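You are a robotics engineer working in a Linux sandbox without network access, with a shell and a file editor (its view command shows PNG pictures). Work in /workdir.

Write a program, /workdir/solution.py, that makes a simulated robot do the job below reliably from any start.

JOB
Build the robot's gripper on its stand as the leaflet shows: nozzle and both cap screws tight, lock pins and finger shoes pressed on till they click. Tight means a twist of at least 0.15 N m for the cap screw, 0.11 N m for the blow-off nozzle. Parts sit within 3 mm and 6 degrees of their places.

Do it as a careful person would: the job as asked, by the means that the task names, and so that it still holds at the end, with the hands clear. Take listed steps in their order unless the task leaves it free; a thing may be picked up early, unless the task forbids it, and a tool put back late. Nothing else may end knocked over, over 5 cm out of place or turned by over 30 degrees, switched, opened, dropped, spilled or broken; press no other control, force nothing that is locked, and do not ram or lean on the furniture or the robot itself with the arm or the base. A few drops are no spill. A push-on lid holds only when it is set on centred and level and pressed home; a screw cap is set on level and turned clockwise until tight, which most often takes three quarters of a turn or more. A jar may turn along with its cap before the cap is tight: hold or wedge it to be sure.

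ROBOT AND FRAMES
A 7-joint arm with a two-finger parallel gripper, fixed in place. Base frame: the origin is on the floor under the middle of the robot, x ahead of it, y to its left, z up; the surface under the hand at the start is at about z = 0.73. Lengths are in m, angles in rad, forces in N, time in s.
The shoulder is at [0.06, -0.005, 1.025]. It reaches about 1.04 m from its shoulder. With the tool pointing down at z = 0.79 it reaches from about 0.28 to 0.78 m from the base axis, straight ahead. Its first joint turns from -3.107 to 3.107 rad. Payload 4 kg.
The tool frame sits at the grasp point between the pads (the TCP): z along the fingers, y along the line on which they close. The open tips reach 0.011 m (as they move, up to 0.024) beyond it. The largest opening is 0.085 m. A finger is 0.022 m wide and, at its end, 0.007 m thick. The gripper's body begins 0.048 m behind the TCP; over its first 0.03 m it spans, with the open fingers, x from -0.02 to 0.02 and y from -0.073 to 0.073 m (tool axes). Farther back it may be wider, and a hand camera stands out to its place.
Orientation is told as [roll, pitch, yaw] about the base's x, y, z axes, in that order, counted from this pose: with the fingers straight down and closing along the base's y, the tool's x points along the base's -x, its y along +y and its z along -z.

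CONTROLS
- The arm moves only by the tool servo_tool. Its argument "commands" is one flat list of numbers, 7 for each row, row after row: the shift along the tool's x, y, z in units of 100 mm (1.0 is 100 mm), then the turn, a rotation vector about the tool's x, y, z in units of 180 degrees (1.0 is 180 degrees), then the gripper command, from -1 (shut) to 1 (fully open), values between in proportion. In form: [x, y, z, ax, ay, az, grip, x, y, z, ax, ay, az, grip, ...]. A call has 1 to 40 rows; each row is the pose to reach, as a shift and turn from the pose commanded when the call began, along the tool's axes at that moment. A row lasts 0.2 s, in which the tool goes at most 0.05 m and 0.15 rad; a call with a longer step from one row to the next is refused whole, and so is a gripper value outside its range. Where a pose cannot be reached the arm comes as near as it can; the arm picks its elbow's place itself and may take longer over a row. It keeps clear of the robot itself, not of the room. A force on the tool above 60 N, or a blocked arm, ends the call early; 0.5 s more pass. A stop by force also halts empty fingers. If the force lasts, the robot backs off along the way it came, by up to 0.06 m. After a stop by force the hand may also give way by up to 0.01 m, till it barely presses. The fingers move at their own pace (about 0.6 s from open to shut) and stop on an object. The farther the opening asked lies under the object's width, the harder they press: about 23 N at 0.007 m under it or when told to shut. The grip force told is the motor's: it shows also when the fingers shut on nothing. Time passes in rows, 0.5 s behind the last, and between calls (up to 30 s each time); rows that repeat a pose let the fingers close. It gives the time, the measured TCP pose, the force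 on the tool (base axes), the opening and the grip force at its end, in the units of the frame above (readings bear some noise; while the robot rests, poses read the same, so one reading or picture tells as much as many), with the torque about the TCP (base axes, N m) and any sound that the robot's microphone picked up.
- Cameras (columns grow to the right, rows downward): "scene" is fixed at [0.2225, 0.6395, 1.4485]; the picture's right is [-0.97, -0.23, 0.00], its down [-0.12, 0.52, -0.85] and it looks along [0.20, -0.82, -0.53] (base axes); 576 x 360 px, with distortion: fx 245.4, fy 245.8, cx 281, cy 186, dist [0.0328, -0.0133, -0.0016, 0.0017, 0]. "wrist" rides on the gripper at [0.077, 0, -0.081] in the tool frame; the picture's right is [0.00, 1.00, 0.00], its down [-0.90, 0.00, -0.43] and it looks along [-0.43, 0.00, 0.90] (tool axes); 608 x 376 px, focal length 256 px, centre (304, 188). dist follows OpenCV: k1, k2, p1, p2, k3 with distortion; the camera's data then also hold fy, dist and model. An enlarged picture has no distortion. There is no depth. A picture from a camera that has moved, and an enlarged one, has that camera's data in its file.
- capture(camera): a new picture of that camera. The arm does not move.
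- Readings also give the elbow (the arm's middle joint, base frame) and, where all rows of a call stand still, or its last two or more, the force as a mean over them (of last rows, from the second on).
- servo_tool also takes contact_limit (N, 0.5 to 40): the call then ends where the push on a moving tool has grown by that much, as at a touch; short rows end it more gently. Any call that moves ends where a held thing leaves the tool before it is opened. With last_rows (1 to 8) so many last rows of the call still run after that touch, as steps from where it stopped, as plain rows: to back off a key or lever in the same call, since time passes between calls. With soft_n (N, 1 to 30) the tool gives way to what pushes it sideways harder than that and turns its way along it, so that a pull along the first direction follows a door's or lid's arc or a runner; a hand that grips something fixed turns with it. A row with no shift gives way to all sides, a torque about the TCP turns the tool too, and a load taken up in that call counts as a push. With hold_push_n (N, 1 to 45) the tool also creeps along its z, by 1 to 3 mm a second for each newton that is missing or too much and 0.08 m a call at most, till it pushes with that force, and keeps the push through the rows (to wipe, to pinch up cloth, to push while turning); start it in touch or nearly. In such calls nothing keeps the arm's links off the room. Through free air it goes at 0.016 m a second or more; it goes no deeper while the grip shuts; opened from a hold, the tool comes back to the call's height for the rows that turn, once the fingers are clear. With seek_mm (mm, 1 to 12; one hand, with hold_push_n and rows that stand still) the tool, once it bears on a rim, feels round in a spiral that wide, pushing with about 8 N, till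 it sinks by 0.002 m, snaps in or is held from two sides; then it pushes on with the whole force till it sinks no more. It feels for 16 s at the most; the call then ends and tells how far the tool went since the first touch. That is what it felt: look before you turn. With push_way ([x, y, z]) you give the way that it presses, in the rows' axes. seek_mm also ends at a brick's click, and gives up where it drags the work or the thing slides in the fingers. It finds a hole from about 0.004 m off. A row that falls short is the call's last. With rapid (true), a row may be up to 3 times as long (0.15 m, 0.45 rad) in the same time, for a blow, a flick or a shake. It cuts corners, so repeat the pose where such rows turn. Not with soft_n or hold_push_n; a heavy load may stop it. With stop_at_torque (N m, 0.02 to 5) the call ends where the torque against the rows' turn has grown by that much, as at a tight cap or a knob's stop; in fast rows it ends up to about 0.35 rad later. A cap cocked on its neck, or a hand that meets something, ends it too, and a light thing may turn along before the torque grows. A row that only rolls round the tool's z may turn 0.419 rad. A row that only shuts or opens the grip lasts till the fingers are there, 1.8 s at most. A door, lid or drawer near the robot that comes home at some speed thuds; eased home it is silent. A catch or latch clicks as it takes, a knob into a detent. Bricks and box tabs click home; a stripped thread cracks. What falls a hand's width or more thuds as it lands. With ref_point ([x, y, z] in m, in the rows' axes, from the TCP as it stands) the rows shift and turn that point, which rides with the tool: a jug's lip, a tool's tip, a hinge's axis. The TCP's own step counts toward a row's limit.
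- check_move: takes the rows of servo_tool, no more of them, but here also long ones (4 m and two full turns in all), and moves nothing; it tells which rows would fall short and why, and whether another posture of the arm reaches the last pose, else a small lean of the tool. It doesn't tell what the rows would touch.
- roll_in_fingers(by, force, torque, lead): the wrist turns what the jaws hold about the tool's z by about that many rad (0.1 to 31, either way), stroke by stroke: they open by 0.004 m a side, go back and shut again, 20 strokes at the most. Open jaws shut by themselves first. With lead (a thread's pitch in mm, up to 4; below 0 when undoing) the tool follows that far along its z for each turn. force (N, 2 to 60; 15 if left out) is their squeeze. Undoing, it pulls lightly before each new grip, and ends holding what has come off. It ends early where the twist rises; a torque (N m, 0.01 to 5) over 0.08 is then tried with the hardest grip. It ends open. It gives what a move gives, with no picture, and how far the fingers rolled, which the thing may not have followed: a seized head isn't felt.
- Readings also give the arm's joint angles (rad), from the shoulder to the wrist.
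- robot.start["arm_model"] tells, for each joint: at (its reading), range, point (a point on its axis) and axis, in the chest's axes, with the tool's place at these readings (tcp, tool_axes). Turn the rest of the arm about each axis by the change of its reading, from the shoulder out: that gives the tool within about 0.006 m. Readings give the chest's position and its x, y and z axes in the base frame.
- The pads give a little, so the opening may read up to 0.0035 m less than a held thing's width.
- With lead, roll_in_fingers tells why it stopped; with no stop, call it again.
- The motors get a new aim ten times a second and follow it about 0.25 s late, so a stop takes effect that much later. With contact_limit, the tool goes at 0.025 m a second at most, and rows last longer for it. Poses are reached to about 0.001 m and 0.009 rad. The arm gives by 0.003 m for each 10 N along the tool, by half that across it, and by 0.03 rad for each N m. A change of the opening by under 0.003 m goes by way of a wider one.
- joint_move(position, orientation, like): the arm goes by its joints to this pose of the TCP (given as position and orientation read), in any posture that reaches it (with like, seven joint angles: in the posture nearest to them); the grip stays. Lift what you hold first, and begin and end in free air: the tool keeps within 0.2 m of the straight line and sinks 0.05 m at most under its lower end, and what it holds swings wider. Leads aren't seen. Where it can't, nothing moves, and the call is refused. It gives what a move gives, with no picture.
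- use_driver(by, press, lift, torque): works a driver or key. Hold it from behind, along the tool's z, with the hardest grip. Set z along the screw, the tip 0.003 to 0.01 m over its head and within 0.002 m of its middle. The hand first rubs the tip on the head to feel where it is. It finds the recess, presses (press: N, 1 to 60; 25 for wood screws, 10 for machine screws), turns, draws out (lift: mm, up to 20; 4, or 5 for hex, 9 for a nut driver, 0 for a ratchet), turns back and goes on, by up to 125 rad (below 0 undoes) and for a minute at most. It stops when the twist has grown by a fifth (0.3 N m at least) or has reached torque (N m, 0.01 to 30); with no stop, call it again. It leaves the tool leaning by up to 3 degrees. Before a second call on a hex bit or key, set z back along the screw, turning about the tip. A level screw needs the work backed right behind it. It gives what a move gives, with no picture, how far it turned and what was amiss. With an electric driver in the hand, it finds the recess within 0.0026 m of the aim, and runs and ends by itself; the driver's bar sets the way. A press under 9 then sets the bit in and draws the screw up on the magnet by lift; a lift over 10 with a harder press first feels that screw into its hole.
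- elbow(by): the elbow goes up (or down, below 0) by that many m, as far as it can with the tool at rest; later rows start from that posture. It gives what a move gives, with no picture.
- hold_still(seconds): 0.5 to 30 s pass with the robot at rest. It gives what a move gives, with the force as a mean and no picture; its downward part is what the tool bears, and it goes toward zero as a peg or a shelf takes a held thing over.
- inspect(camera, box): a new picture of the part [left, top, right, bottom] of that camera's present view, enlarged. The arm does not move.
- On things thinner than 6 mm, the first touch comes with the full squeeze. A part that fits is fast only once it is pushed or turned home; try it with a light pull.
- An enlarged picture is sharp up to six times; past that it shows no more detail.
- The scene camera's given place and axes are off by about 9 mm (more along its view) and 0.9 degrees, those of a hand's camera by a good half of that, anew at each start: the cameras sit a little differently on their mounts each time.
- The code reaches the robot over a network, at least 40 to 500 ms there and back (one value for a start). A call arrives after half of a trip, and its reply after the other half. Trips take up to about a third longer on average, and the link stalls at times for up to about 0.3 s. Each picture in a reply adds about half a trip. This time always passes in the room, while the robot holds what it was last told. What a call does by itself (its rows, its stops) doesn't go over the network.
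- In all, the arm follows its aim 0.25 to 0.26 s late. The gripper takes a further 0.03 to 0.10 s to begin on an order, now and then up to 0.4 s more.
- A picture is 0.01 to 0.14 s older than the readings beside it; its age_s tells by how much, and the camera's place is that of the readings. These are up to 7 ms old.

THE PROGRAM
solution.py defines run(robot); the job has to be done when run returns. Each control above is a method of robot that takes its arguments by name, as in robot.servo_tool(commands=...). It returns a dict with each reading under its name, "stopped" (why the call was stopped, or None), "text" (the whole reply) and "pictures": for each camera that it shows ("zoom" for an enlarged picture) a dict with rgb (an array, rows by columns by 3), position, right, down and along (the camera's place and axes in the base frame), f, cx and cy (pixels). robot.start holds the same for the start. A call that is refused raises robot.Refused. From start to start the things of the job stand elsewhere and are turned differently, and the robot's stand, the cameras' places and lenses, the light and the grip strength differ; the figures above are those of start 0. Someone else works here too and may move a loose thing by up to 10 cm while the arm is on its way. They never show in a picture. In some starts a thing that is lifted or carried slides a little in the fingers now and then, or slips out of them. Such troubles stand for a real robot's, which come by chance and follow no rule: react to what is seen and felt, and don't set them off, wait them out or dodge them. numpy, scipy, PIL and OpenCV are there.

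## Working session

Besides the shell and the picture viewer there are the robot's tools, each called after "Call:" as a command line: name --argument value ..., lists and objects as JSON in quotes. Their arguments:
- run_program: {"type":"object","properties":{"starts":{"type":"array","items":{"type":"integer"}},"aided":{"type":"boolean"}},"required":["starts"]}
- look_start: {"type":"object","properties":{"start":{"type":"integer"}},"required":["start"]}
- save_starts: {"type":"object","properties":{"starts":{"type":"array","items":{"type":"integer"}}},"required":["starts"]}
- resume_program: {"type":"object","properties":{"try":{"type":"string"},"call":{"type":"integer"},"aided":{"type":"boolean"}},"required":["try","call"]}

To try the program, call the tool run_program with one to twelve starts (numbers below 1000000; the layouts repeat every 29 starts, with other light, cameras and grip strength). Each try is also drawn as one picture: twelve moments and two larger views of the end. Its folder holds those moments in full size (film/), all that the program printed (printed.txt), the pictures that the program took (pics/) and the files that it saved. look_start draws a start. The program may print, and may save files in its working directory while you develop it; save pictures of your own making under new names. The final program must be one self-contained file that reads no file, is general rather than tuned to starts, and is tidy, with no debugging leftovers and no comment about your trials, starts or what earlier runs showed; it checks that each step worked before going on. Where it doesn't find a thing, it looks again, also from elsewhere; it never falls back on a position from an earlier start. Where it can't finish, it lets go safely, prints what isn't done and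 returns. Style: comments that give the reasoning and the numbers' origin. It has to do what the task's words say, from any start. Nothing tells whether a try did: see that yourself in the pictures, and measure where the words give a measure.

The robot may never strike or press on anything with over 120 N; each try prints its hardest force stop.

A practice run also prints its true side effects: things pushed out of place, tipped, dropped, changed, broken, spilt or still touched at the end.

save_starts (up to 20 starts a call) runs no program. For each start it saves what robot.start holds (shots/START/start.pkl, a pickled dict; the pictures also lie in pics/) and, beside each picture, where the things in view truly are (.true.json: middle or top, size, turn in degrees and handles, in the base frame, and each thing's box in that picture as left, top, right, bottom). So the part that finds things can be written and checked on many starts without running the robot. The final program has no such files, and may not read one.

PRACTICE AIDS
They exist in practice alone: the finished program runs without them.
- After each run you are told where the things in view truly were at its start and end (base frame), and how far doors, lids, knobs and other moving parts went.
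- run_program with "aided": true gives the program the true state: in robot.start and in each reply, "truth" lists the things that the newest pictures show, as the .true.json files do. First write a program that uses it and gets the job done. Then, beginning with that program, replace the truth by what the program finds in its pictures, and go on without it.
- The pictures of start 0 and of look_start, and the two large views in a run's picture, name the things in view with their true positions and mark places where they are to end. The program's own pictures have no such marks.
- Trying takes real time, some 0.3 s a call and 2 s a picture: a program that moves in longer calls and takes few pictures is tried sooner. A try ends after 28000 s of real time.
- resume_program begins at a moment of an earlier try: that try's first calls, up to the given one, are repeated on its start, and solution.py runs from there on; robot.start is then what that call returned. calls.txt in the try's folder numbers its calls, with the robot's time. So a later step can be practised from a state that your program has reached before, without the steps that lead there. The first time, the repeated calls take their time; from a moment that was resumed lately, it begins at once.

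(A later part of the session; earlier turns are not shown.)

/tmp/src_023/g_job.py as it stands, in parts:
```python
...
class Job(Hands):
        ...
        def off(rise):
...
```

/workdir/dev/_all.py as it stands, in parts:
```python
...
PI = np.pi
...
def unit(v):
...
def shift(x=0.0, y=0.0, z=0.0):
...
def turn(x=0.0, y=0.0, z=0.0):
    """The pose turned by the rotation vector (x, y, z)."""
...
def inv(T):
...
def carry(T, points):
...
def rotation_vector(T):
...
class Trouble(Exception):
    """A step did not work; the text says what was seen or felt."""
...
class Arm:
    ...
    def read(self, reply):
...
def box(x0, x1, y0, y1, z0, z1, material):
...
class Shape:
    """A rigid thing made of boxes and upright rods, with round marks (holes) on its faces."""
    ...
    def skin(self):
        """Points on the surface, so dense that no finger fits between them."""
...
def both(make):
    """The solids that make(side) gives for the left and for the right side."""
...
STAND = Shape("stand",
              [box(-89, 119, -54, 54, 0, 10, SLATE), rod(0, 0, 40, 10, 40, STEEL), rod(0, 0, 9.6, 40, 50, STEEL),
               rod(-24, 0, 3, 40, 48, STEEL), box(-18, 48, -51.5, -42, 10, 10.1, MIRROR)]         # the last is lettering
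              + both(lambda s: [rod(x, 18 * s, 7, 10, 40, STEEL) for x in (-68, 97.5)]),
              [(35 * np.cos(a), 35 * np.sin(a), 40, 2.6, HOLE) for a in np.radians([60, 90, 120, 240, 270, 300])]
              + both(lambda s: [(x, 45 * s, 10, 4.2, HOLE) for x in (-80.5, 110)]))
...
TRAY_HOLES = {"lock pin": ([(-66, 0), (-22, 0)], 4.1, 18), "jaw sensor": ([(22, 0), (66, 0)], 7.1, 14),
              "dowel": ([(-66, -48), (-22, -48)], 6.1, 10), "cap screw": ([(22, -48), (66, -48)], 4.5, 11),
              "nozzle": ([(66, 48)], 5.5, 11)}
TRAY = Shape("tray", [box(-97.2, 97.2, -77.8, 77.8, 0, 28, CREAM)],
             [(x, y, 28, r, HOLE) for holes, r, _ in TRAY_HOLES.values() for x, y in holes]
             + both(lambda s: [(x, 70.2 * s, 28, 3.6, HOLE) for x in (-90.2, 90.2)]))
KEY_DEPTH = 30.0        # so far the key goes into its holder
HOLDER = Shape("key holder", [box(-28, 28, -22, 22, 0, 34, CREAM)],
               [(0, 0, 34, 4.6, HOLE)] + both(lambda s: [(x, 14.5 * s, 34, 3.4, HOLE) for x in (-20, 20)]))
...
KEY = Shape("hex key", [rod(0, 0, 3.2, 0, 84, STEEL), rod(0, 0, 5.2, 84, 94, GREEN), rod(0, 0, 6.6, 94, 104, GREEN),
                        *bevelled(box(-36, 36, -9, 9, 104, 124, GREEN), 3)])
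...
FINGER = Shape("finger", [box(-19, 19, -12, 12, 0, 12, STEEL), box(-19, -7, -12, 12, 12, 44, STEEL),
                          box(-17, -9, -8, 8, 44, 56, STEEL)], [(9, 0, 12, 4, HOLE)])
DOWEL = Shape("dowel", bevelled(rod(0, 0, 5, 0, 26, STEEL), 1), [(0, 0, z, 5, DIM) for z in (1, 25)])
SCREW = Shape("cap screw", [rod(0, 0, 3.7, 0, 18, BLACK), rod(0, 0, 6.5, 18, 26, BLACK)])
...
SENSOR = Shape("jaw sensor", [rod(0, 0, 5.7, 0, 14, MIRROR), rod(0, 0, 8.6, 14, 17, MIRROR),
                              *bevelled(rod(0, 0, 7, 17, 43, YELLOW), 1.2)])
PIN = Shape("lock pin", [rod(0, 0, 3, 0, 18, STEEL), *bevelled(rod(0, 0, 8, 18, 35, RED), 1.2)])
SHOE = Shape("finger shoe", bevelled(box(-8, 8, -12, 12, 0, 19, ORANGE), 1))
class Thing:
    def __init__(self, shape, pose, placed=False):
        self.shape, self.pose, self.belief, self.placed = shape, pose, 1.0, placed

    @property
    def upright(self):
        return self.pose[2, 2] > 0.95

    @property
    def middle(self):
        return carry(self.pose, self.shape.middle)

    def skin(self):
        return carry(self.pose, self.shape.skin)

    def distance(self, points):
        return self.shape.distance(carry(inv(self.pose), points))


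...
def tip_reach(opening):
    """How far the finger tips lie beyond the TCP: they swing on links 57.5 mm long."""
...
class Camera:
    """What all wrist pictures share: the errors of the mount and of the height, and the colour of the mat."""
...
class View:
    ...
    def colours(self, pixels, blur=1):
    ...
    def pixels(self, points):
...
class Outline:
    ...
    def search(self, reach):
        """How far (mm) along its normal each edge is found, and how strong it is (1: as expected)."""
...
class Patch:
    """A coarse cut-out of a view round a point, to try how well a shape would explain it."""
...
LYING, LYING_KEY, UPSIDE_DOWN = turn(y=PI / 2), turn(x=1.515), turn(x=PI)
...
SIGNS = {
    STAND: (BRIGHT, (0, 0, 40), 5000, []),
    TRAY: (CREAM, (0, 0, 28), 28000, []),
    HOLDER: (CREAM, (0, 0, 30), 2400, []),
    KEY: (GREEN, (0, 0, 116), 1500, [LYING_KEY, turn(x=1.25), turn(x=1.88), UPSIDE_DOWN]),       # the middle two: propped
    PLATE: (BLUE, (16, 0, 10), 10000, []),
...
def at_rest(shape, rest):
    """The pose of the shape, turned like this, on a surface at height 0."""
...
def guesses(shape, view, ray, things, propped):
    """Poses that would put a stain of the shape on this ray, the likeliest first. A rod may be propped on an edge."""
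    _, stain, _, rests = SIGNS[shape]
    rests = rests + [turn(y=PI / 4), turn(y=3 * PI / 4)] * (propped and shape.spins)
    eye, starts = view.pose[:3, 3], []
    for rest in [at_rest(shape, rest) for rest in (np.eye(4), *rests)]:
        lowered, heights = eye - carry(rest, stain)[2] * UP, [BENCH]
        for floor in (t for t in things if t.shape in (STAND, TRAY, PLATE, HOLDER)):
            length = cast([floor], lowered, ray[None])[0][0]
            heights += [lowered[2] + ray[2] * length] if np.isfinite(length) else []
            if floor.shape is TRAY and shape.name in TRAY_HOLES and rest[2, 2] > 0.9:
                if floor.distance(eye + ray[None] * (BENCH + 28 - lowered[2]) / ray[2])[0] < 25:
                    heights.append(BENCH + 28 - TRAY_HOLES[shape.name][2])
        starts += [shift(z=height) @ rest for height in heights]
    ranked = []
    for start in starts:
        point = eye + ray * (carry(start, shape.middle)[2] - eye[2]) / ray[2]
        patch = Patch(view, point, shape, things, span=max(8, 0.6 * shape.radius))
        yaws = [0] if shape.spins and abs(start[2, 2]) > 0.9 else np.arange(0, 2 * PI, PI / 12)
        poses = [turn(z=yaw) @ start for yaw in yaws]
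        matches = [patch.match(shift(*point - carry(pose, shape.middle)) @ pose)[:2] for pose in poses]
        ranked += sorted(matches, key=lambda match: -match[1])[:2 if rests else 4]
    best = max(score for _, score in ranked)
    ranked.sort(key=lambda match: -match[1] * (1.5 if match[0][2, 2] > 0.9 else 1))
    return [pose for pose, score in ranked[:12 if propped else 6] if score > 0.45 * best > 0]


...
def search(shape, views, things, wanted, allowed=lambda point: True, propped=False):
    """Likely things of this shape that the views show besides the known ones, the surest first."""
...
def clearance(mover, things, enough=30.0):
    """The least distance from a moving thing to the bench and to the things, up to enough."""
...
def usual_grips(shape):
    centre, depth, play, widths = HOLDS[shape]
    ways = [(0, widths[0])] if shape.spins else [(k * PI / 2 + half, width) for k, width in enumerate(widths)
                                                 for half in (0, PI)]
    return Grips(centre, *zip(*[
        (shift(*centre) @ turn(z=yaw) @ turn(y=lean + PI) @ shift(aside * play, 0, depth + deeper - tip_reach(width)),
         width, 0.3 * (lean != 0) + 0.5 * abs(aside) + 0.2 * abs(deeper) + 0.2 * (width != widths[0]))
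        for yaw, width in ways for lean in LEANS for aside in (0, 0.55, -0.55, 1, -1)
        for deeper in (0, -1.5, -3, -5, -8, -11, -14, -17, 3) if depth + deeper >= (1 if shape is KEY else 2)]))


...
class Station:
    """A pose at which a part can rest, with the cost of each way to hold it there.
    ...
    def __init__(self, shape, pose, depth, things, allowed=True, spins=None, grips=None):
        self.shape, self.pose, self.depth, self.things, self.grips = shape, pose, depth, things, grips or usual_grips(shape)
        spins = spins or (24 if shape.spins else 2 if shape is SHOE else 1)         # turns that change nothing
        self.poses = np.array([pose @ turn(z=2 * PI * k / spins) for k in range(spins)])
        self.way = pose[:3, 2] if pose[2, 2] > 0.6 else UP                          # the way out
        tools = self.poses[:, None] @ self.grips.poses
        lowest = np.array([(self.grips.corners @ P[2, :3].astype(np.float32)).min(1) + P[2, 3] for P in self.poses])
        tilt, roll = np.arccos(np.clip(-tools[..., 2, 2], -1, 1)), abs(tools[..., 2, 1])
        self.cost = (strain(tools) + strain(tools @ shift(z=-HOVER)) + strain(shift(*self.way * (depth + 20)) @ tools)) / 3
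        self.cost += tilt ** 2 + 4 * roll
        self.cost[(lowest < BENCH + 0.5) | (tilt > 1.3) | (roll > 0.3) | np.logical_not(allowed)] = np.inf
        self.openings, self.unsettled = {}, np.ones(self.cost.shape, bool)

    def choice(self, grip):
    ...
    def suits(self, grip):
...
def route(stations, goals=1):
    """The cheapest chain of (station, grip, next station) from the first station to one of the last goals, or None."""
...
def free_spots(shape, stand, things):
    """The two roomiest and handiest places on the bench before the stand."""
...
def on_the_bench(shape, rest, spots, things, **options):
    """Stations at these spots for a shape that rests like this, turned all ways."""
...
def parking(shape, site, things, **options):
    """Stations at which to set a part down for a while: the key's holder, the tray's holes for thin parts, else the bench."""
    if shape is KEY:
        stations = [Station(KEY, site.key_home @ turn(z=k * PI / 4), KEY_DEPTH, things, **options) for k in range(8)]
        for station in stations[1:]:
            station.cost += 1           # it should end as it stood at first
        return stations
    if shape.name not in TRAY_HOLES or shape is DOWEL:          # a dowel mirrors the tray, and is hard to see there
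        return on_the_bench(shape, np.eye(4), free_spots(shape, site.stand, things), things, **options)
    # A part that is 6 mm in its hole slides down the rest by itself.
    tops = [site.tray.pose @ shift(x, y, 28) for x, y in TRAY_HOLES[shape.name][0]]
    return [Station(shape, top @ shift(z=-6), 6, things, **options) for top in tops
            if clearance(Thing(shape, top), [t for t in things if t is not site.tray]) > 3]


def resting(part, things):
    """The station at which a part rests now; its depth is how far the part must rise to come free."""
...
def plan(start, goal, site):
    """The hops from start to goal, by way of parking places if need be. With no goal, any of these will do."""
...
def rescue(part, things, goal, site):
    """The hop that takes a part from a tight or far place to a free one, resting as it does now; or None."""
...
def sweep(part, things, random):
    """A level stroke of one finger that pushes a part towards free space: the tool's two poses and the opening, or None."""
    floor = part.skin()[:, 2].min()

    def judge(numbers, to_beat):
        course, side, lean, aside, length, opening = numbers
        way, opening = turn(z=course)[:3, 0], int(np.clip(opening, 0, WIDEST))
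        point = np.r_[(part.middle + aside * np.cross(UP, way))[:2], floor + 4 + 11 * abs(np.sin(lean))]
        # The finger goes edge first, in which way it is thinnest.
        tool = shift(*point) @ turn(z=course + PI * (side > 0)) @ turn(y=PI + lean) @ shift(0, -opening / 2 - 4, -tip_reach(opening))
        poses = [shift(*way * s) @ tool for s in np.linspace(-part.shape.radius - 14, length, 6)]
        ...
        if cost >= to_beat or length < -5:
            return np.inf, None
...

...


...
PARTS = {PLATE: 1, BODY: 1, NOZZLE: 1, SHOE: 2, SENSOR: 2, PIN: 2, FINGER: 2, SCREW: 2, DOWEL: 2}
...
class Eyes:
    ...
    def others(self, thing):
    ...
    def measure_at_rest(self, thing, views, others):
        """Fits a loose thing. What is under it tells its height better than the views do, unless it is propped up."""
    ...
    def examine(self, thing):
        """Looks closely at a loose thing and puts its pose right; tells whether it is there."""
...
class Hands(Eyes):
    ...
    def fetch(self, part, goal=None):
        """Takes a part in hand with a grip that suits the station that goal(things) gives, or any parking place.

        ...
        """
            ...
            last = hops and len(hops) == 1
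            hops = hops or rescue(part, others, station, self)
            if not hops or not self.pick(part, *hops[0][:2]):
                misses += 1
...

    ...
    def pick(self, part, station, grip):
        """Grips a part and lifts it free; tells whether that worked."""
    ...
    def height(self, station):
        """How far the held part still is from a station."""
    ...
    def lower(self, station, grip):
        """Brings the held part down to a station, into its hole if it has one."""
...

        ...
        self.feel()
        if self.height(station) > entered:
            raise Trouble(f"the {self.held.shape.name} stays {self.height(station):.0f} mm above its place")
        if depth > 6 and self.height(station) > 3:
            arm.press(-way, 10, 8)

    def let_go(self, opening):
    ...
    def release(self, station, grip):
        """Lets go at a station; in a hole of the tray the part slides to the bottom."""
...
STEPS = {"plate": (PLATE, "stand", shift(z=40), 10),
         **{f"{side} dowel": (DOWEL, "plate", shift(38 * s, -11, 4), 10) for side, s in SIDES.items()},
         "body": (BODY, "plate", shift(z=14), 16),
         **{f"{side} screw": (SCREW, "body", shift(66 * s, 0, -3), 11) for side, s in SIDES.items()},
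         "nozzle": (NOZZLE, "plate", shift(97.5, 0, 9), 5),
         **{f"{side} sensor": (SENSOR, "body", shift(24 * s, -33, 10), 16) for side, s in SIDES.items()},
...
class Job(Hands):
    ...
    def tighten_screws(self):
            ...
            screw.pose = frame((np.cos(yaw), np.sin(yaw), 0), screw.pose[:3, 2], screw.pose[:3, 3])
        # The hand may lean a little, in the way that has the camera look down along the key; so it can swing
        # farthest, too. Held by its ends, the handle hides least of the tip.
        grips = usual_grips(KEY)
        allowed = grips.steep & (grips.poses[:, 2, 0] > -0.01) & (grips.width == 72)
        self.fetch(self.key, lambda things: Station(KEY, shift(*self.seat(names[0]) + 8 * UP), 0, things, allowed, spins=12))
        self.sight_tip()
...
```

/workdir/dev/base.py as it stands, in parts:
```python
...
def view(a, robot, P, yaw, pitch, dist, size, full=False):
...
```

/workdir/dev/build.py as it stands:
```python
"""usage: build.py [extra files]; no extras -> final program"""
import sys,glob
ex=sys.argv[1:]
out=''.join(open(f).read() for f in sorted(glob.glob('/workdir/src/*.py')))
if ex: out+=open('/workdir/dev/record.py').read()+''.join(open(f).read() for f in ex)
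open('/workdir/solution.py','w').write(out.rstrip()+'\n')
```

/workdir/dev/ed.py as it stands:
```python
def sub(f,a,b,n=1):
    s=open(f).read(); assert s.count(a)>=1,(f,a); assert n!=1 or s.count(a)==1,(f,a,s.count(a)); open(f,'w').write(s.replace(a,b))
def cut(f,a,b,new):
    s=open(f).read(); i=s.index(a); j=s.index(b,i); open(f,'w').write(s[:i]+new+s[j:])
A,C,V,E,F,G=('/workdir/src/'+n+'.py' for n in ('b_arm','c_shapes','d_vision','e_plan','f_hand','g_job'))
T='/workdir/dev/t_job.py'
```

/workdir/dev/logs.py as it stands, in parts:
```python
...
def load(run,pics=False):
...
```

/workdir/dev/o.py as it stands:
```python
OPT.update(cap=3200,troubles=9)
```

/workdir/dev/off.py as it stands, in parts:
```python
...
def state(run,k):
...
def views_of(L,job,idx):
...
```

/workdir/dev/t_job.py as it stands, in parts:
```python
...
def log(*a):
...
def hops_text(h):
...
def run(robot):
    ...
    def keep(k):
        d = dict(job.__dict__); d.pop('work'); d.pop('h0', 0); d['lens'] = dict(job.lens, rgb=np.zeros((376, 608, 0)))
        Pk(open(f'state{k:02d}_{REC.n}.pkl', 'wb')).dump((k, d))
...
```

```bash
cd /workdir; python3 - <<'EOF'
exec(open('/workdir/dev/ed.py').read())
sub(V,"""        patch = Patch(view, point, shape, things, span=max(8, 0.6 * shape.radius))
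""","""        off_middle = np.linalg.norm((carry(start, stain) - carry(start, shape.middle))[:2])
        patch = Patch(view, point, shape, things, span=max(8, 0.6 * shape.radius, 1.25 * off_middle))
""")
sub(E,"for deeper in (0, -1.5, -3, -5, -8, -11, -14, -17, 3) if depth + deeper >= (1 if shape is KEY else 2)]))",
      "for deeper in (0, -1.5, -3, -5, -8, -11, -14, -17, 3) if depth + deeper >= shallowest]))")
sub(E,"""    ways = [(0, widths[0])] if""","""    shallowest = -2 if shape in (KEY, SHOE, FINGER) else 2      # light parts with flat faces need little of the pads
    ways = [(0, widths[0])] if""")
sub(E,"""        self.cost += tilt ** 2 + 4 * roll
""","""        self.cost += tilt ** 2 + 4 * roll
        if shape is KEY and pose[2, 2] > 0.9 and not grips:                         # the handle must not hide the tip
            allowed = allowed & (abs(self.grips.poses @ Camera.MOUNT[:, 3])[:, 1] > 25)
""")
sub(E,'''    """Stations at which to set a part down for a while: the key's holder, the tray's holes for thin parts, else the bench."""
    if shape is KEY:
        stations = [Station(KEY, site.key_home @ turn(z=k * PI / 4), KEY_DEPTH, things, **options) for k in range(8)]
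        for station in stations[1:]:
            station.cost += 1           # it should end as it stood at first
        return stations
    if shape.name not in TRAY_HOLES or shape is DOWEL:          # a dowel mirrors the tray, and is hard to see there
        return on_the_bench(shape, np.eye(4), free_spots(shape, site.stand, things), things, **options)
    # A part that is 6 mm in its hole slides down the rest by itself.
    tops = [site.tray.pose @ shift(x, y, 28) for x, y in TRAY_HOLES[shape.name][0]]
    return [Station(shape, top @ shift(z=-6), 6, things, **options) for top in tops
            if clearance(Thing(shape, top), [t for t in things if t is not site.tray]) > 3]
''','''    """Stations at which to set a part down for a while: the key's holder, the tray's holes for thin parts, else the bench."""
    if shape.name not in TRAY_HOLES or shape is DOWEL:          # a dowel mirrors the tray, and is hard to see there
        return on_the_bench(shape, np.eye(4), free_spots(shape, site.stand, things), things, **options)
    holes, _, depth = TRAY_HOLES[shape.name]
    tops = [top for top in (site.tray.pose @ shift(x, y, 28) for x, y in holes)
            if clearance(Thing(shape, top), [t for t in things if t is not site.tray]) > 3]
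    if shape is not KEY:                # a part that is 6 mm in its hole slides down the rest by itself
        return [Station(shape, top @ shift(z=-6), 6, things, **options) for top in tops]
    stations = []
    for pose, depth, price in [(site.key_home, KEY_DEPTH, 0), *((top @ shift(z=-depth), depth, 5) for top in tops[:1])]:
        for k in range(8):
            stations.append(Station(KEY, pose @ turn(z=k * PI / 4), depth, things, **options))
            stations[-1].cost += price + (k > 0)        # it should end as it stood at first
    return stations
''')
sub(C,'''              "nozzle": ([(66, 48)], 5.5, 11)}
TRAY = Shape("tray", [box(-97.2, 97.2, -77.8, 77.8, 0, 28, CREAM)],
             [(x, y, 28, r, HOLE) for holes, r, _ in TRAY_HOLES.values() for x, y in holes]
             + both(lambda s: [(x, 70.2 * s, 28, 3.6, HOLE) for x in (-90.2, 90.2)]))
''','''              "nozzle": ([(66, 48)], 5.5, 11)}
TRAY = Shape("tray", [box(-97.2, 97.2, -77.8, 77.8, 0, 28, CREAM)],
             [(x, y, 28, r, HOLE) for holes, r, _ in TRAY_HOLES.values() for x, y in holes]
             + both(lambda s: [(x, 70.2 * s, 28, 3.6, HOLE) for x in (-90.2, 90.2)]))
TRAY_HOLES["hex key"] = TRAY_HOLES["lock pin"]      # these hold the key upright too
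''')
sub(G,"""        # The hand may lean a little, in the way that has the camera look down along the key; so it can swing
        # farthest, too. Held by its ends, the handle hides least of the tip.
        grips = usual_grips(KEY)
        allowed = grips.steep & (grips.poses[:, 2, 0] > -0.01) & (grips.width == 72)
""","""        # The hand may lean a little, in the way that has the camera look down along the key; so it can swing farthest, too.
        allowed = usual_grips(KEY).steep & (usual_grips(KEY).poses[:, 2, 0] > -0.01)
""")
sub(F,"""        if self.height(station) > entered:
            raise Trouble(f"the {self.held.shape.name} stays {self.height(station):.0f} mm above its place")
""","""        if self.height(station) > entered:
            raise Trouble(f"the {self.held.shape.name} stays {self.height(station):.0f} mm above its place")
        if depth > 6 and self.height(station) < -6:
            raise Trouble(f"the {self.held.shape.name} has gone down beside its place")
""")
EOF
python3 dev/q10.py | head -12
cat > dev/q11.py <<'EOF'
"""every shape, every rest, several yaws at a free spot: is there a plan to its goal?"""
exec(open('/workdir/dev/off.py').read())
run=sys.argv[1]; job=state(run,2)
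built={'stand':job.stand}; fixed=[t for t in job.things if t.shape not in PARTS and t.shape is not KEY]
seen=set()
for name,(shape,base,pose,depth) in [*STEPS.items(),('key',(KEY,None,None,KEY_DEPTH))]:
    o=fixed+list(built.values())[1:]
    P=built[base].pose@pose if base else job.key_home
    if shape not in seen:
        seen.add(shape); G=usual_grips(shape)
        allowed=True if shape is KEY else G.steep if shape.spins and shape is not PIN else G.straight
        spot=free_spots(shape,job.stand,o)[0]
        rests=SIGNS[shape][3]+([UPSIDE_DOWN,inv(LYING),turn(x=-PI/2)] if shape is SHOE else [])
        for rest in rests:
            out=[];t=time.time()
            for yaw in np.arange(0.2,2*PI,PI/3):
                part=Thing(shape,shift(*spot)@turn(z=yaw)@at_rest(shape,rest@shift(*-shape.middle)))
                h=plan(resting(part,o),Station(shape,P,depth,o,allowed),job)
                out.append(len(h) if h else '-')
            print(shape.name,rotation_vector(rest).round(2),out,round(time.time()-t),flush=True)
    if base: built[name]=Thing(shape,P)
EOF
timeout 560 python3 dev/q11.py 030_start35
```

```text
[610, 612]
[{'name': 't-handle hex key', 'centre': [0.788, -0.115, 0.739], 'size': [0.072, 0.018, 0.124], 'yaw': -18.0, 'tilt': 90, 'foot_top_z': [0.73, 0.748]}]
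610 1923.8679829763885 False
   [ 789. -115.  737.] 87 -15 -> [ 789. -115.  737.] 0.73 False
   [ 788. -120.  757.] 108 -15 -> [ 789. -116.  750.] 0.5 True
   [ 789. -115.  753.] 72 -15 -> [ 789. -116.  743.] 0.42 True
   [ 790. -168.  792.] 0 165 -> [ 794. -173.  783.] 0.0 True
   [ 790. -168.  792.] 0 -15 -> [ 794. -173.  783.] 0.0 True
   [ 794. -116.  737.] 87 -30 -> [ 789. -115.  737.] 0.73 False
   [ 793. -121.  757.] 108 -30 -> [ 789. -116.  750.] 0.5 True
   [ 794. -116.  753.] 72 -30 -> [ 788. -118.  728.] 0.51 True
   [ 773. -163.  792.] 180 165 -> [ 771. -163.  791.] 0.33 False
dowel [0.   1.57 0.  ] [2, 2, 3, 2, 2, 2] 12
gripper body [-1.57 -0.   -0.  ] ['-', '-', '-', '-', '-', '-'] 1
cap screw [0.   1.39 0.  ] [2, 1, 2, 2, 1, 2] 19
cap screw [3.14 0.   0.  ] ['-', '-', '-', '-', '-', '-'] 5
nozzle [0.   1.57 0.  ] [2, 1, 2, 2, 1, 2] 4
jaw sensor [0.   1.62 0.  ] [2, 2, 2, 2, 1, 2] 6
jaw sensor [3.14 0.   0.  ] ['-', '-', '-', '-', '-', '-'] 6
finger [1.57 0.   0.  ] [2, 2, 2, 2, 3, 2] 4
finger [-1.57 -0.   -0.  ] [2, 3, 2, 2, 2, 2] 4
finger [-0.   -1.57 -0.  ] [2, 2, 2, 2, 2, 3] 5
finger [0.  2.1 0. ] ['-', 2, '-', 2, 2, '-'] 3
lock pin [0.   1.57 0.  ] [2, 2, 3, 2, 2, 2] 13
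lock pin [3.14 0.   0.  ] ['-', '-', '-', '-', '-', '-'] 4
finger shoe [0.   1.57 0.  ] [2, 2, 3, 2, 2, 2] 13
finger shoe [1.57 0.   0.  ] [2, 2, 2, 2, 3, 2] 20
finger shoe [3.14 0.   0.  ] [3, 3, 3, 3, 3, 3] 47
finger shoe [-0.   -1.57 -0.  ] [2, 2, 2, 2, 2, 3] 13
finger shoe [-1.57 -0.   -0.  ] [2, 3, 2, 2, 2, 2] 19
hex key [1.52 0.   0.  ] [2, 2, 1, 2, 2, 1] 4
hex key [1.25 0.   0.  ] [1, 2, 1, 1, 2, 1] 1
hex key [1.88 0.   0.  ] [2, 2, 1, 2, 2, 1] 4
hex key [3.14 0.   0.  ] [3, '-', 2, 2, '-', 2] 7
```

```bash
cd /workdir; ls runs | wc -l; grep -h 'TROUBLE' runs/*/trace.txt | sed 's/.*Trouble: //; s/[0-9]\+/N/g' | sort | uniq -c | sort -rn | head -40; echo; grep -c 'left the fingers' runs/0{2[3-9],30}_*/trace.txt | grep -v ':0'
```

```text
102
     25 the hex key is not to be seen
     16 the key does not go into the screw
     16 the fingers do not get to the cap screw
     14 the dowel could not be taken up
     14 the cap screw could not be taken up
     10 the hex key has left the fingers
     10 the dowel is not to be seen
      8 the lock pin could not be taken up
      6 the adapter plate stays N mm above its place
      5 the key has slid to the finger tips
      5 the gripper body stays N mm above its place
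      5 the finger has left the fingers
      4 the cap screw is not seen at its place
      3 the hex key stays N mm above its place
      2 there is no free way for the hand
      2 the key is not seen in its holder
      2 the dowel has left the fingers
      2 no entry
      2 [N Ns cpuN] !! TROUBLE Refused: row N steps farther than a row can; nothing moved
      1 the screw does not come tight
      1 the screw did not come tight (the bit has found no recess)
      1 the screw binds N mm above its seat
      1 the right screw did not stand in its thread
      1 the jaw sensor has left the fingers
      1 the gripper body has left the fingers
      1 the finger stays N mm above its place
      1 the finger shoe has left the fingers
      1 the finger shoe could not be taken up
      1 the cap screw stays N mm above its place
      1 the cap screw is not to be seen
      1 the cap screw has left the fingers
      1 the arm did not get there (it fell short)

runs/023_start0/trace.txt:2
runs/023_start10/trace.txt:1
runs/023_start4/trace.txt:2
runs/023_start9/trace.txt:1
runs/027_start34/trace.txt:2
runs/027_start43/trace.txt:2
runs/027_start56/trace.txt:1
runs/028_start141/trace.txt:1
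runs/029_start170/trace.txt:1
runs/029_start33/trace.txt:1
runs/029_start46/trace.txt:2
runs/029_start50/trace.txt:1
runs/030_start35/trace.txt:1
runs/030_start55/trace.txt:1
```

```bash
cd /workdir; python3 - <<'EOF'
exec(open('/workdir/dev/ed.py').read())
sub(C,'''    @property
    def middle(self):
        return carry(self.pose, self.shape.middle)
''','''    @property
    def on_its_head(self):
        return self.shape.spins and self.pose[2, 2] < -0.95

    @property
    def middle(self):
        return carry(self.pose, self.shape.middle)
''')
sub(E,'''    """A level stroke of one finger that pushes a part towards free space: the tool's two poses and the opening, or None."""
    floor = part.skin()[:, 2].min()
''','''    """A level stroke of one finger that pushes a part towards free space: the tool's two poses and the opening, or None.

    A rod that stands on its head is pushed at its top, which lays it down.
    """
    height = part.skin()[:, 2].max() - 7 if part.on_its_head else part.skin()[:, 2].min() + 4
''')
sub(E,"floor + 4 + 11 * abs(np.sin(lean))]","height + 11 * abs(np.sin(lean))]")
sub(F,'''            hops = hops or rescue(part, others, station, self)
''','''            if not hops and (misses or not part.on_its_head):
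                hops = rescue(part, others, station, self)
''')
EOF
cat > dev/t_scen.py <<'EOF'


# ---- development only: rare situations brought about on purpose
def lay(self, part, rest, k=0):
    for _ in range(4):
        self.examine(part); o = self.others(part)
        ends = on_the_bench(part.shape, rest, free_spots(part.shape, self.stand, o)[:1], o)
        hops = route([resting(part, o), *parking(part.shape, self, o), *ends[k:]], len(ends[k:]))
        log(' lay', hops_text(hops))
        if not hops: return
        self.pick(part, *hops[0][:2]); self.lower(hops[0][2], hops[0][1]); self.release(hops[0][2], hops[0][1])
        if len(hops) == 1: return
def park(self, part):
    s, g = self.fetch(part); self.lower(s, g); self.release(s, g); self.examine(part)
def key_to_tray(self):
    s, g = self.fetch(self.key, lambda o: parking(KEY, self, o)[0])
    st = sorted(parking(KEY, self, self.things, grips=self.held.grips)[8:], key=lambda s: s.cost.min())
    s = next(s for s in st if s.suits(0)); self.lower(s, 0); self.release(s, 0)
def scen(self):
    shoe = lambda: [t for t in self.loose if t.shape is SHOE][0]
    self.review = lambda: None
    return [('explore', self.explore), ('key to tray', lambda: key_to_tray(self)), ('put back', self.put_back),
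            ('lay shoe', lambda: lay(self, shoe(), LYING)), ('shoe up', lambda: park(self, shoe())),
            ('lay key', lambda: lay(self, self.key, LYING_KEY)), ('key on handle', lambda: lay(self, self.key, UPSIDE_DOWN)),
            ('put back', self.put_back)]
Job.work = scen
EOF
sed -i "s/d = dict(job.__dict__); d.pop('work');/d = dict(job.__dict__); d.pop('work'); d.pop('review', 0);/" dev/t_job.py
cat > dev/q10.py <<'EOF'
exec(open('/workdir/dev/off.py').read())
run='030_start55'; job=state(run,8); o=job.others(job.key)
for shape in (PIN,SCREW,SENSOR):
    spot=free_spots(shape,job.stand,o)[0]
    part=Thing(shape,shift(*spot)@at_rest(shape,UPSIDE_DOWN)); t=time.time()
    r=sweep(part,o,job.random); print(shape.name,r and [(carry(P,(0,r[2]/2+4,tip_reach(r[2])))-spot).round() for P in r[:2]],r and r[2],time.time()-t)
EOF
python3 dev/q10.py; python3 dev/build.py dev/t_job.py dev/o.py dev/t_scen.py
```

```text
lock pin [array([ 32., -13.,  28.]), array([-0.,  0., 28.])] 67 28.581255435943604
cap screw [array([ 27., -12.,  19.]), array([ 0.,  0., 19.])] 31 28.58597683906555
jaw sensor [array([-35.,  16.,  36.]), array([-0., -0., 36.])] 16 27.406726598739624
```

Call:
run_program --starts '[1,13]' --aided true

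```text
start 1: the program ran to its end; ended at 753 s after 303 calls; force stops 0; side effects: none; picture: runs/031_start1/film.png
truly, at the start (base frame, m): adapter plate middle [0.587, -0.189, 0.737], turned -10.0 degrees; gripper body middle [0.602, -0.341, 0.756], turned 72.0 degrees; steel dowel middle [0.515, 0.04, 0.743], turned -145.0 degrees; jaw sensor middle [0.71, 0.198, 0.751], turned 93.0 degrees; gripper finger middle [0.728, -0.275, 0.758], turned 112.0 degrees; steel dowel middle [0.705, 0.159, 0.743], turned 94.0 degrees; jaw sensor middle [0.479, 0.168, 0.751], turned -80.0 degrees; gripper finger middle [0.775, -0.087, 0.758], turned 30.0 degrees; cap screw middle [0.611, -0.032, 0.753], turned 158.0 degrees; lock pin middle [0.78, 0.055, 0.747], turned -43.0 degrees; finger shoe middle [0.634, 0.265, 0.767], turned -95.0 degrees; cap screw middle [0.542, -0.076, 0.743], turned -40.0 degrees; lock pin middle [0.738, 0.288, 0.747], turned 2.0 degrees; finger shoe middle [0.567, 0.227, 0.767], turned 97.0 degrees; blow-off nozzle middle [0.653, 0.219, 0.788], turned -90.0 degrees; t-handle hex key middle [0.748, -0.185, 0.796], turned -90.0 degrees
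truly, at the end (base frame, m): 
303 calls, cpu 84

start 13: the program ran to its end; ended at 614 s after 283 calls; force stops 0; side effects: none; picture: runs/031_start13/film.png
truly, at the start (base frame, m): adapter plate middle [0.124, -0.696, 0.737], turned 157.0 degrees; gripper body middle [0.363, -0.298, 0.756], turned -125.0 degrees; steel dowel middle [0.707, -0.338, 0.743], turned 111.0 degrees; jaw sensor middle [0.386, -0.475, 0.761], turned 28.0 degrees; gripper finger middle [0.321, -0.456, 0.758], turned -33.0 degrees; steel dowel middle [0.727, -0.123, 0.743], turned 127.0 degrees; jaw sensor middle [0.619, -0.105, 0.751], turned -20.0 degrees; gripper finger middle [0.283, -0.497, 0.758], turned 0.0 degrees; cap screw middle [0.645, -0.081, 0.743], turned 95.0 degrees; lock pin middle [0.503, -0.244, 0.756], turned -159.0 degrees; finger shoe middle [0.65, -0.198, 0.767], turned -167.0 degrees; cap screw middle [0.516, -0.466, 0.743], turned 65.0 degrees; lock pin middle [0.742, -0.282, 0.747], turned 154.0 degrees; finger shoe middle [0.579, -0.231, 0.767], turned -108.0 degrees; blow-off nozzle middle [0.617, -0.307, 0.788], turned -135.0 degrees; t-handle hex key middle [0.398, -0.66, 0.796], turned -135.0 degrees
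truly, at the end (base frame, m): adapter plate middle [0.124, -0.696, 0.737], turned 157.0 degrees; gripper body middle [0.363, -0.298, 0.756], turned -125.0 degrees; steel dowel middle [0.707, -0.338, 0.743], turned 111.0 degrees; jaw sensor middle [0.386, -0.475, 0.761], turned 28.0 degrees; gripper finger middle [0.321, -0.456, 0.758], turned -33.0 degrees; steel dowel middle [0.727, -0.123, 0.743], turned 127.0 degrees; jaw sensor middle [0.619, -0.105, 0.751], turned -20.0 degrees; gripper finger middle [0.283, -0.497, 0.758], turned 0.0 degrees; cap screw middle [0.645, -0.081, 0.743], turned 95.0 degrees; lock pin middle [0.503, -0.244, 0.756], turned -159.0 degrees; finger shoe middle [0.65, -0.198, 0.767], turned -167.0 degrees; cap screw middle [0.516, -0.466, 0.743], turned 65.0 degrees; lock pin middle [0.742, -0.282, 0.747], turned 154.0 degrees; finger shoe middle [0.036, -0.509, 0.739], turned 0.0 degrees; blow-off nozzle middle [0.617, -0.307, 0.788], turned -135.0 degrees; t-handle hex key middle [0.398, -0.66, 0.796], turned -135.0 degrees
283 calls, cpu 93
```

```bash
cd /workdir; for s in 1 13; do echo "#### $s"; awk '/== 1 /{f=1} f' runs/031_start$s/trace.txt | grep -v '  \. servo\|measure\|press' | cut -c1-170; done
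```

```text
#### 1
[65 135s cpu50] == 1 key to tray
[69 172s cpu52]  plan 8/8 w72 o84/84 c0.0/0.0 at[  0. -18.]
[77 190s cpu52]  pick True width 72.1
[82 204s cpu52]  tip [ 0.  -0.1 -0.2] 0.0deg err [-1.2 -0.4  0.3] dyaw -0.3 tilt 0/0
[87 221s cpu52]  lowered [ 0.4 -0.6 -2.8] F [-0.3 -2.2 -0.5]
[89 225s cpu52] == 2 put back
[93 234s cpu53]  plan 8/8 w72 o84/84 c0.8/0.0 at[  0. -18.]
[103 257s cpu53]  pick True width 71.9
[108 270s cpu54]  tip [-0.2  0.6  3. ] 0.3deg err [-1.4 -0.4  0.1] dyaw 0.3 tilt 0/1
[113 287s cpu54]  lowered [ 0.4 -0.2 -0.1] F [-0.9  0.1  3.3]
[120 299s cpu55] == 3 lay shoe
[124 308s cpu64]  lay 0/0 w24 o36/36 c0.1/0.1 at[ 0. -6.]>38/52 w24 o36/36 c0.6/1.6 at[-4.  2.]
[133 335s cpu64]  pick True width 23.9
[135 343s cpu64]  hold [0. 0. 0.] 0.0deg err [-0.8 -0.3 -0.8] dyaw -0.2 tilt 0/0
[139 350s cpu64]  lowered [-0.5 -0.9 -0. ] F [-0.3 -0.4  0.4]
[145 361s cpu66]  lay 38/52 w24 o36/36 c0.6/1.6 at[-4.  2.]
[152 378s cpu66]  pick True width 24.0
[154 386s cpu67]  hold [0. 0. 0.] 0.0deg err [-1.  -0.5  0. ] dyaw 13.9 tilt 90/90
[157 392s cpu67]  lowered [-0.4  0.1  0.2] F [-0.5  0.8  6.4]
[160 398s cpu67] == 4 shoe up
[168 418s cpu71]  plan 38/52 w24 o36/36 c0.8/1.6 at[-0.  2.]
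[176 436s cpu71]  pick True width 24.1
[181 452s cpu71]  hold [0. 0. 0.] 0.0deg err [-1.  -0.4 -0. ] dyaw 0.3 tilt 0/180
[184 457s cpu71]  lowered [ 0.2 -0.7 -0.4] F [-0.7 -0.6  6.4]
[191 473s cpu72] == 5 lay key
[197 487s cpu74]  lay 33/57 w72 o84/84 c1.2/2.6 at[ -7. -10.]
[206 509s cpu74]  pick True width 72.1
[213 527s cpu75]  lowered [-0.7 -0.5  0.4] F [-0.6  0.3  5.3]
[216 533s cpu75] == 6 key on handle
[222 548s cpu76]  lay 28/62 w72 o84/84 c1.2/2.1 at[-4. -1.]
[231 568s cpu76]  pick True width 72.1
[237 584s cpu77]  lowered [ 0.9  0.5 -0. ] F [0.3 0.9 5.1]
[240 590s cpu77] == 7 put back
[246 605s cpu79]  plan 62/31 w72 o84/84 c2.1/1.3 at[-4. -1.]>57/30 w72 o84/84 c2.6/1.0 at[ -7. -10.]
[257 633s cpu80]  pick True width 71.8
[264 652s cpu80]  lowered [0.  0.8 0.4] F [ 0.2  1.  -0.1]
[272 668s cpu81]  plan 60/30 w72 o84/84 c2.8/1.0 at[ -7. -10.]
[284 697s cpu81]  pick True width 72.0
[291 717s cpu82]  tip [-0.2  0.1  1.4] 0.4deg 
[296 736s cpu83]  lowered [ 0.5 -0.4 -0.1] F [-0.7  0.4  2.2]
[303 753s cpu84] end
#### 13
[75 154s cpu57] == 1 key to tray
[79 174s cpu59]  plan 15/15 w72 o84/84 c0.1/0.1 at[ -0. -18.]
[89 191s cpu59]  pick True width 71.9
[95 205s cpu60]  tip [-0.2  0.1 -0.2] 0.1deg err [-1.2  0.  -0.3] dyaw 0.0 tilt 0/0
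[100 217s cpu60]  lowered [ 0.1 -0.4 -2.9] F [ 0.2 -2.7  1. ]
[102 220s cpu60] == 2 put back
[106 225s cpu61]  plan 15/15 w72 o84/84 c0.1/0.1 at[ -0. -18.]
[114 238s cpu61]  pick True width 72.3
[119 249s cpu61]  tip [-0.6 -0.   2.8] 0.1deg err [-1.6  0.4  0.2] dyaw 0.1 tilt 0/0
[125 265s cpu61]  lowered [ 0.  -0.6  0.1] F [-0.9  1.5  5.5]
[132 274s cpu67] == 3 lay shoe
[136 286s cpu73]  lay 52/38 w24 o36/36 c1.5/0.8 at[-0.  2.]
[146 313s cpu74]  pick True width 23.8
[148 320s cpu74]  hold [0. 0. 0.] 0.0deg err [-2.2 -0.4  1.2] dyaw 64.3 tilt 90/90
[152 326s cpu74]  lowered [ 0.1 -1.5  0.9] F [-0.2  0.9  1. ]
[154 329s cpu74] == 4 shoe up
[162 346s cpu76]  plan 38/52 w24 o36/36 c0.8/1.6 at[-0.  2.]
[169 358s cpu76]  pick True width 23.8
[171 365s cpu76]  hold [0. 0. 0.] 0.0deg err [-0.4 -0.5  1.2] dyaw 0.0 tilt 0/179
[175 370s cpu76]  lowered [1.1 0.5 1.1] F [-0.9  1.3  4.9]
[184 387s cpu77] == 5 lay key
[188 395s cpu84]  lay 45/42 w72 o84/84 c1.3/1.2 at[-7. -4.]
[196 417s cpu84]  pick True width 71.9
[203 437s cpu85]  lowered [-0.2 -0.7  2.3] F [ 0.2 -0.7  1.3]
[205 441s cpu85] == 6 key on handle
[209 449s cpu87]  lay 45/45 w72 o84/84 c1.7/2.1 at[ 0. -1.]
[217 466s cpu87]  pick True width 71.9
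[223 479s cpu87]  lowered [1.5 1.2 0.4] F [-0.5 -1.5  1.1]
[225 482s cpu87] == 7 put back
[229 490s cpu89]  plan 45/48 w72 o84/84 c1.4/2.4 at[ 0. -1.]>42/45 w72 o84/84 c1.3/1.3 at[-7. -4.]
[238 507s cpu89]  pick True width 72.3
[246 524s cpu89]  lowered [-1.8  0.9  0.1] F [ 0.1 -1.   1.3]
[252 536s cpu90]  plan 45/45 w72 o84/84 c1.5/1.3 at[-7. -4.]
[263 558s cpu90]  pick True width 72.1
[268 574s cpu91]  tip [-0.3  0.6  1.2] 0.6deg err [-1. -0.  0.] dyaw 0.1 tilt 1/0
[275 597s cpu92]  lowered [ 0.4 -0.6  0.2] F [1.7 2.3 4.8]
[283 614s cpu93] end
```

```bash
cd /workdir; grep -n 'inspect\|capture' runs/031_start1/calls.txt | awk -F: '$1>158 && $1<195' | cut -c1-80;  grep -n 'inspect\|capture' runs/031_start13/calls.txt | awk -F: '$1>152 && $1<186' | cut -c1-80; awk '/== 4 /{f=1} /== 5 /{f=0} f' runs/031_start1/trace.txt | grep measure; awk '/== 4 /{f=1} /== 5 /{f=0} f' runs/031_start13/trace.txt | grep measure
```

```text
162:162 404.9 s inspect
166:166 414.6 s inspect
168:168 417.9 s inspect
170:170 425.8 s inspect
181:181 451.9 s inspect
189:189 470.0 s inspect
191:191 473.5 s inspect
156:156 334.2 s inspect
160:160 341.8 s inspect
162:162 346.5 s inspect
164:164 350.5 s inspect
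171:171 364.8 s inspect
180:180 381.6 s inspect
184:184 387.5 s inspect
[166 414s cpu67]  measure finger shoe [ 380. -190.    8.] b0.94 err [-0.7 -0.2  0.4] dyaw -31.2 tilt 90/90
[166 414s cpu68]  measure finger shoe [ 380. -190.    8.] b0.92 err [-0.7 -0.1  0. ] dyaw 21.5 tilt 90/90
[191 473s cpu72]  measure finger shoe [-300. -190.   10.] b0.94 
[191 473s cpu72]  measure finger shoe [-300. -190.   10.] b0.94 
[160 342s cpu75]  measure finger shoe [ 381. -229.    9.] b0.91 err [-1.7 -0.5  0.6] dyaw 14.6 tilt 90/90
[160 342s cpu75]  measure finger shoe [ 381. -229.    8.] b0.87 err [-1.7 -0.5  0. ] dyaw -35.1 tilt 90/90
[184 387s cpu77]  measure finger shoe [ 380. -230.   10.] b0.91 err [-1.5 -0.4  0.9] dyaw -0.0 tilt 0/180
[184 387s cpu77]  measure finger shoe [ 380. -230.   10.] b0.90 err [-1.5 -0.4  0.5] dyaw -0.0 tilt 0/180
```

```bash
cd /workdir; python3 dev/pic.py /tmp/a.png 031_start1:166 031_start1:168 031_start1:189 031_start13:160 031_start13:162 031_start13:180 030_start35:916 030_start35:918 030_start35:940
```

```text
(no output)
```

View /tmp/a.png

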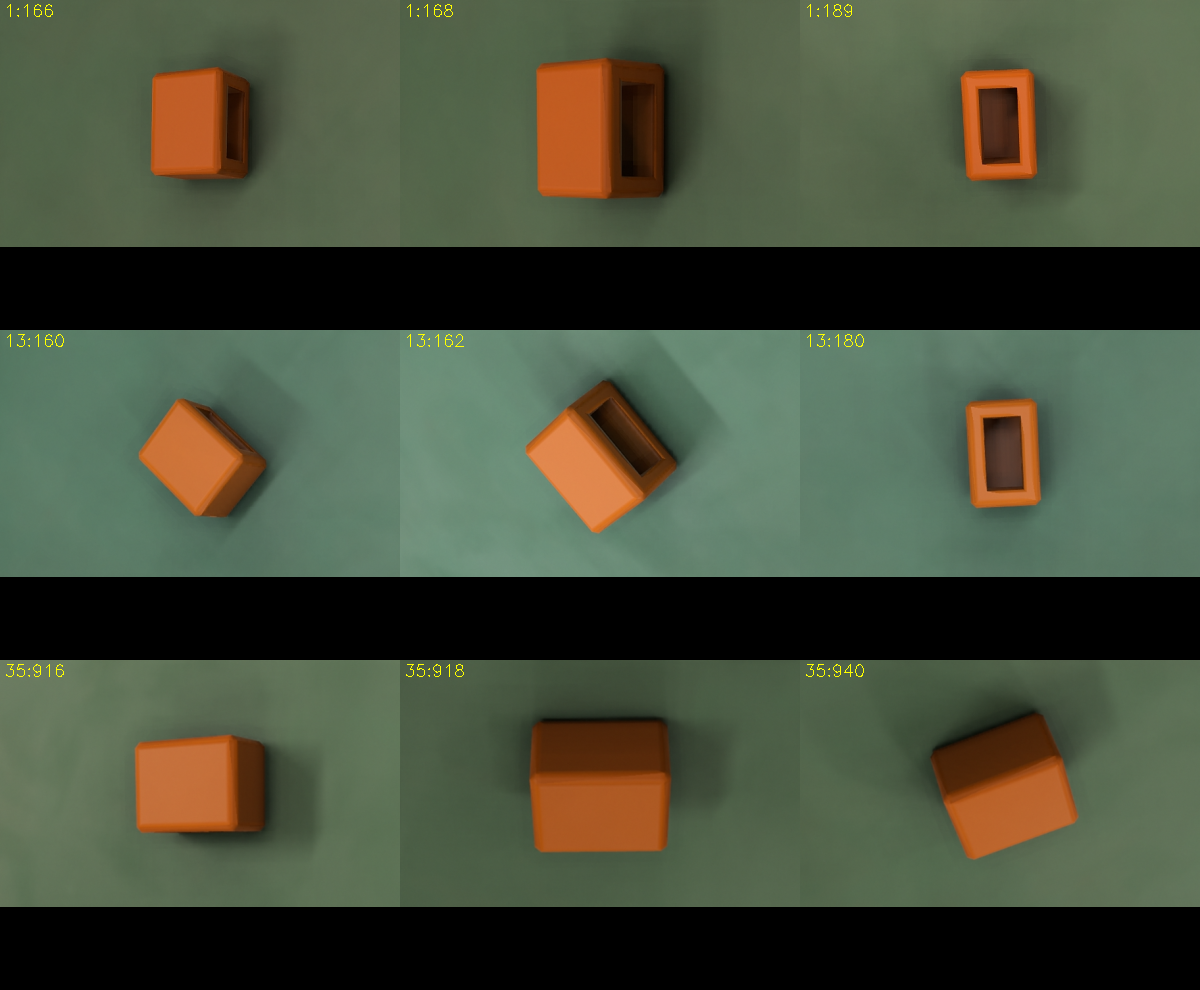

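```bash
cd /workdir; ls -d runs/*start10 runs/*start39 2>/dev/null; cat > dev/q12.py <<'EOF'
exec(open('/workdir/dev/off.py').read())
def stats(pose,view):
    middle, rim = np.mgrid[-2:3, -6:7, 0:1].T[0], np.mgrid[-6:7:12, -9:10, 0:1].T[0]
    a,b=(view.colours(view.pixels(carry(pose,p))) for p in (middle,rim))
    red=lambda c:c[...,2]+(2*c[...,0]-c[...,1])/3
    return np.array([np.median(b[...,2])-np.median(a[...,2]),np.median(red(b))-np.median(red(a)),np.median(red(b))-np.percentile(red(a),25)])
for run,k,ranges in (('031_start1',1,[(161,168),(186,191)]),('031_start13',1,[(155,162),(178,184)]),('030_start35',2,[(912,918),(934,940),(956,962),(980,986),(1003,1009),(824,828)]),*[(r,2,None) for r in sys.argv[1:]]):
    job=state(run,k); L=logs.load(run,'names'); o=[t for t in job.things if t.shape in (TRAY,STAND)]
    if ranges is None:
        ranges=[]
        for l in open(f'/workdir/runs/{run}/trace.txt',errors='ignore'):
            if 'measure finger shoe' in l and ('/90' in l or '/18' in l):
                n=int(l[1:].split()[0])
                if (n-5,n+2) not in ranges: ranges.append((n-5,n+2))
    for a,b in ranges:
        V_=views_of(L,job,range(a,b+1)); f=search(SHOE,V_,o,1,propped=True)
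        if not f: print(run,a,'none'); continue
        s=f[0]; job.measure_at_rest(s,V_,o)
        for v in V_:
            for pose in (s.pose,s.pose@shift(z=19)@UPSIDE_DOWN):
                c=unit(pose[:3,3]-v.pose[:3,3])@pose[:3,2]
                if c>0.3: print(run,v.i,'lying' if abs(pose[2,2])<.5 else 'stand',round(c,2),round(s.belief,2),stats(pose,v))
EOF
python3 dev/q12.py $(ls -d runs/*start39 | sed 's/runs.//')
```

```text
runs/020_start10
runs/023_start10
runs/027_start39
031_start1 162 stand 1.0 0.77 [-0.03 -0.01  0.01]
031_start1 166 stand 0.84 0.77 [-0.  0.  0.]
031_start1 168 stand 0.68 0.77 [-0.02  0.    0.  ]
031_start1 189 stand 1.0 0.94 [0.79 1.01 1.08]
031_start1 191 stand 0.84 0.94 [1.3  1.21 1.31]
031_start13 162 lying 0.68 0.91 [0.22 0.28 0.44]
031_start13 180 stand 1.0 0.9 [0.57 0.83 0.93]
031_start13 184 stand 0.87 0.9 [1.24 1.25 1.43]
030_start35 918 lying 0.66 0.91 [-0.04 -0.02  0.  ]
030_start35 940 lying 0.66 0.89 [-0.1  -0.07 -0.06]
030_start35 956 stand 1.0 0.69 [-0.   -0.    0.01]
030_start35 960 stand 0.85 0.69 [-0.15 -0.05 -0.05]
030_start35 962 stand 0.7 0.69 [-0.01  0.01  0.01]
030_start35 980 stand 1.0 0.65 [ 0. -0. -0.]
030_start35 984 stand 0.85 0.65 [-0.09 -0.09 -0.08]
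030_start35 986 stand 0.7 0.65 [-0.01  0.    0.  ]
030_start35 1009 lying 0.66 0.89 [-0.16 -0.18 -0.17]
030_start35 824 stand 1.0 0.93 [-0.01  0.    0.  ]
030_start35 828 stand 0.86 0.93 [-0.02  0.    0.  ]
027_start39 794 stand 1.0 0.84 [0.44 0.62 0.65]
027_start39 798 stand 0.85 0.84 [1.01 0.81 0.91]
027_start39 800 stand 0.56 0.84 [1.22 1.14 1.34]
027_start39 816 stand 0.99 0.9 [0.55 0.75 0.78]
027_start39 820 stand 0.86 0.9 [0.92 0.95 1.15]
027_start39 844 lying 0.44 0.87 [-0.02 -0.01  0.01]
```

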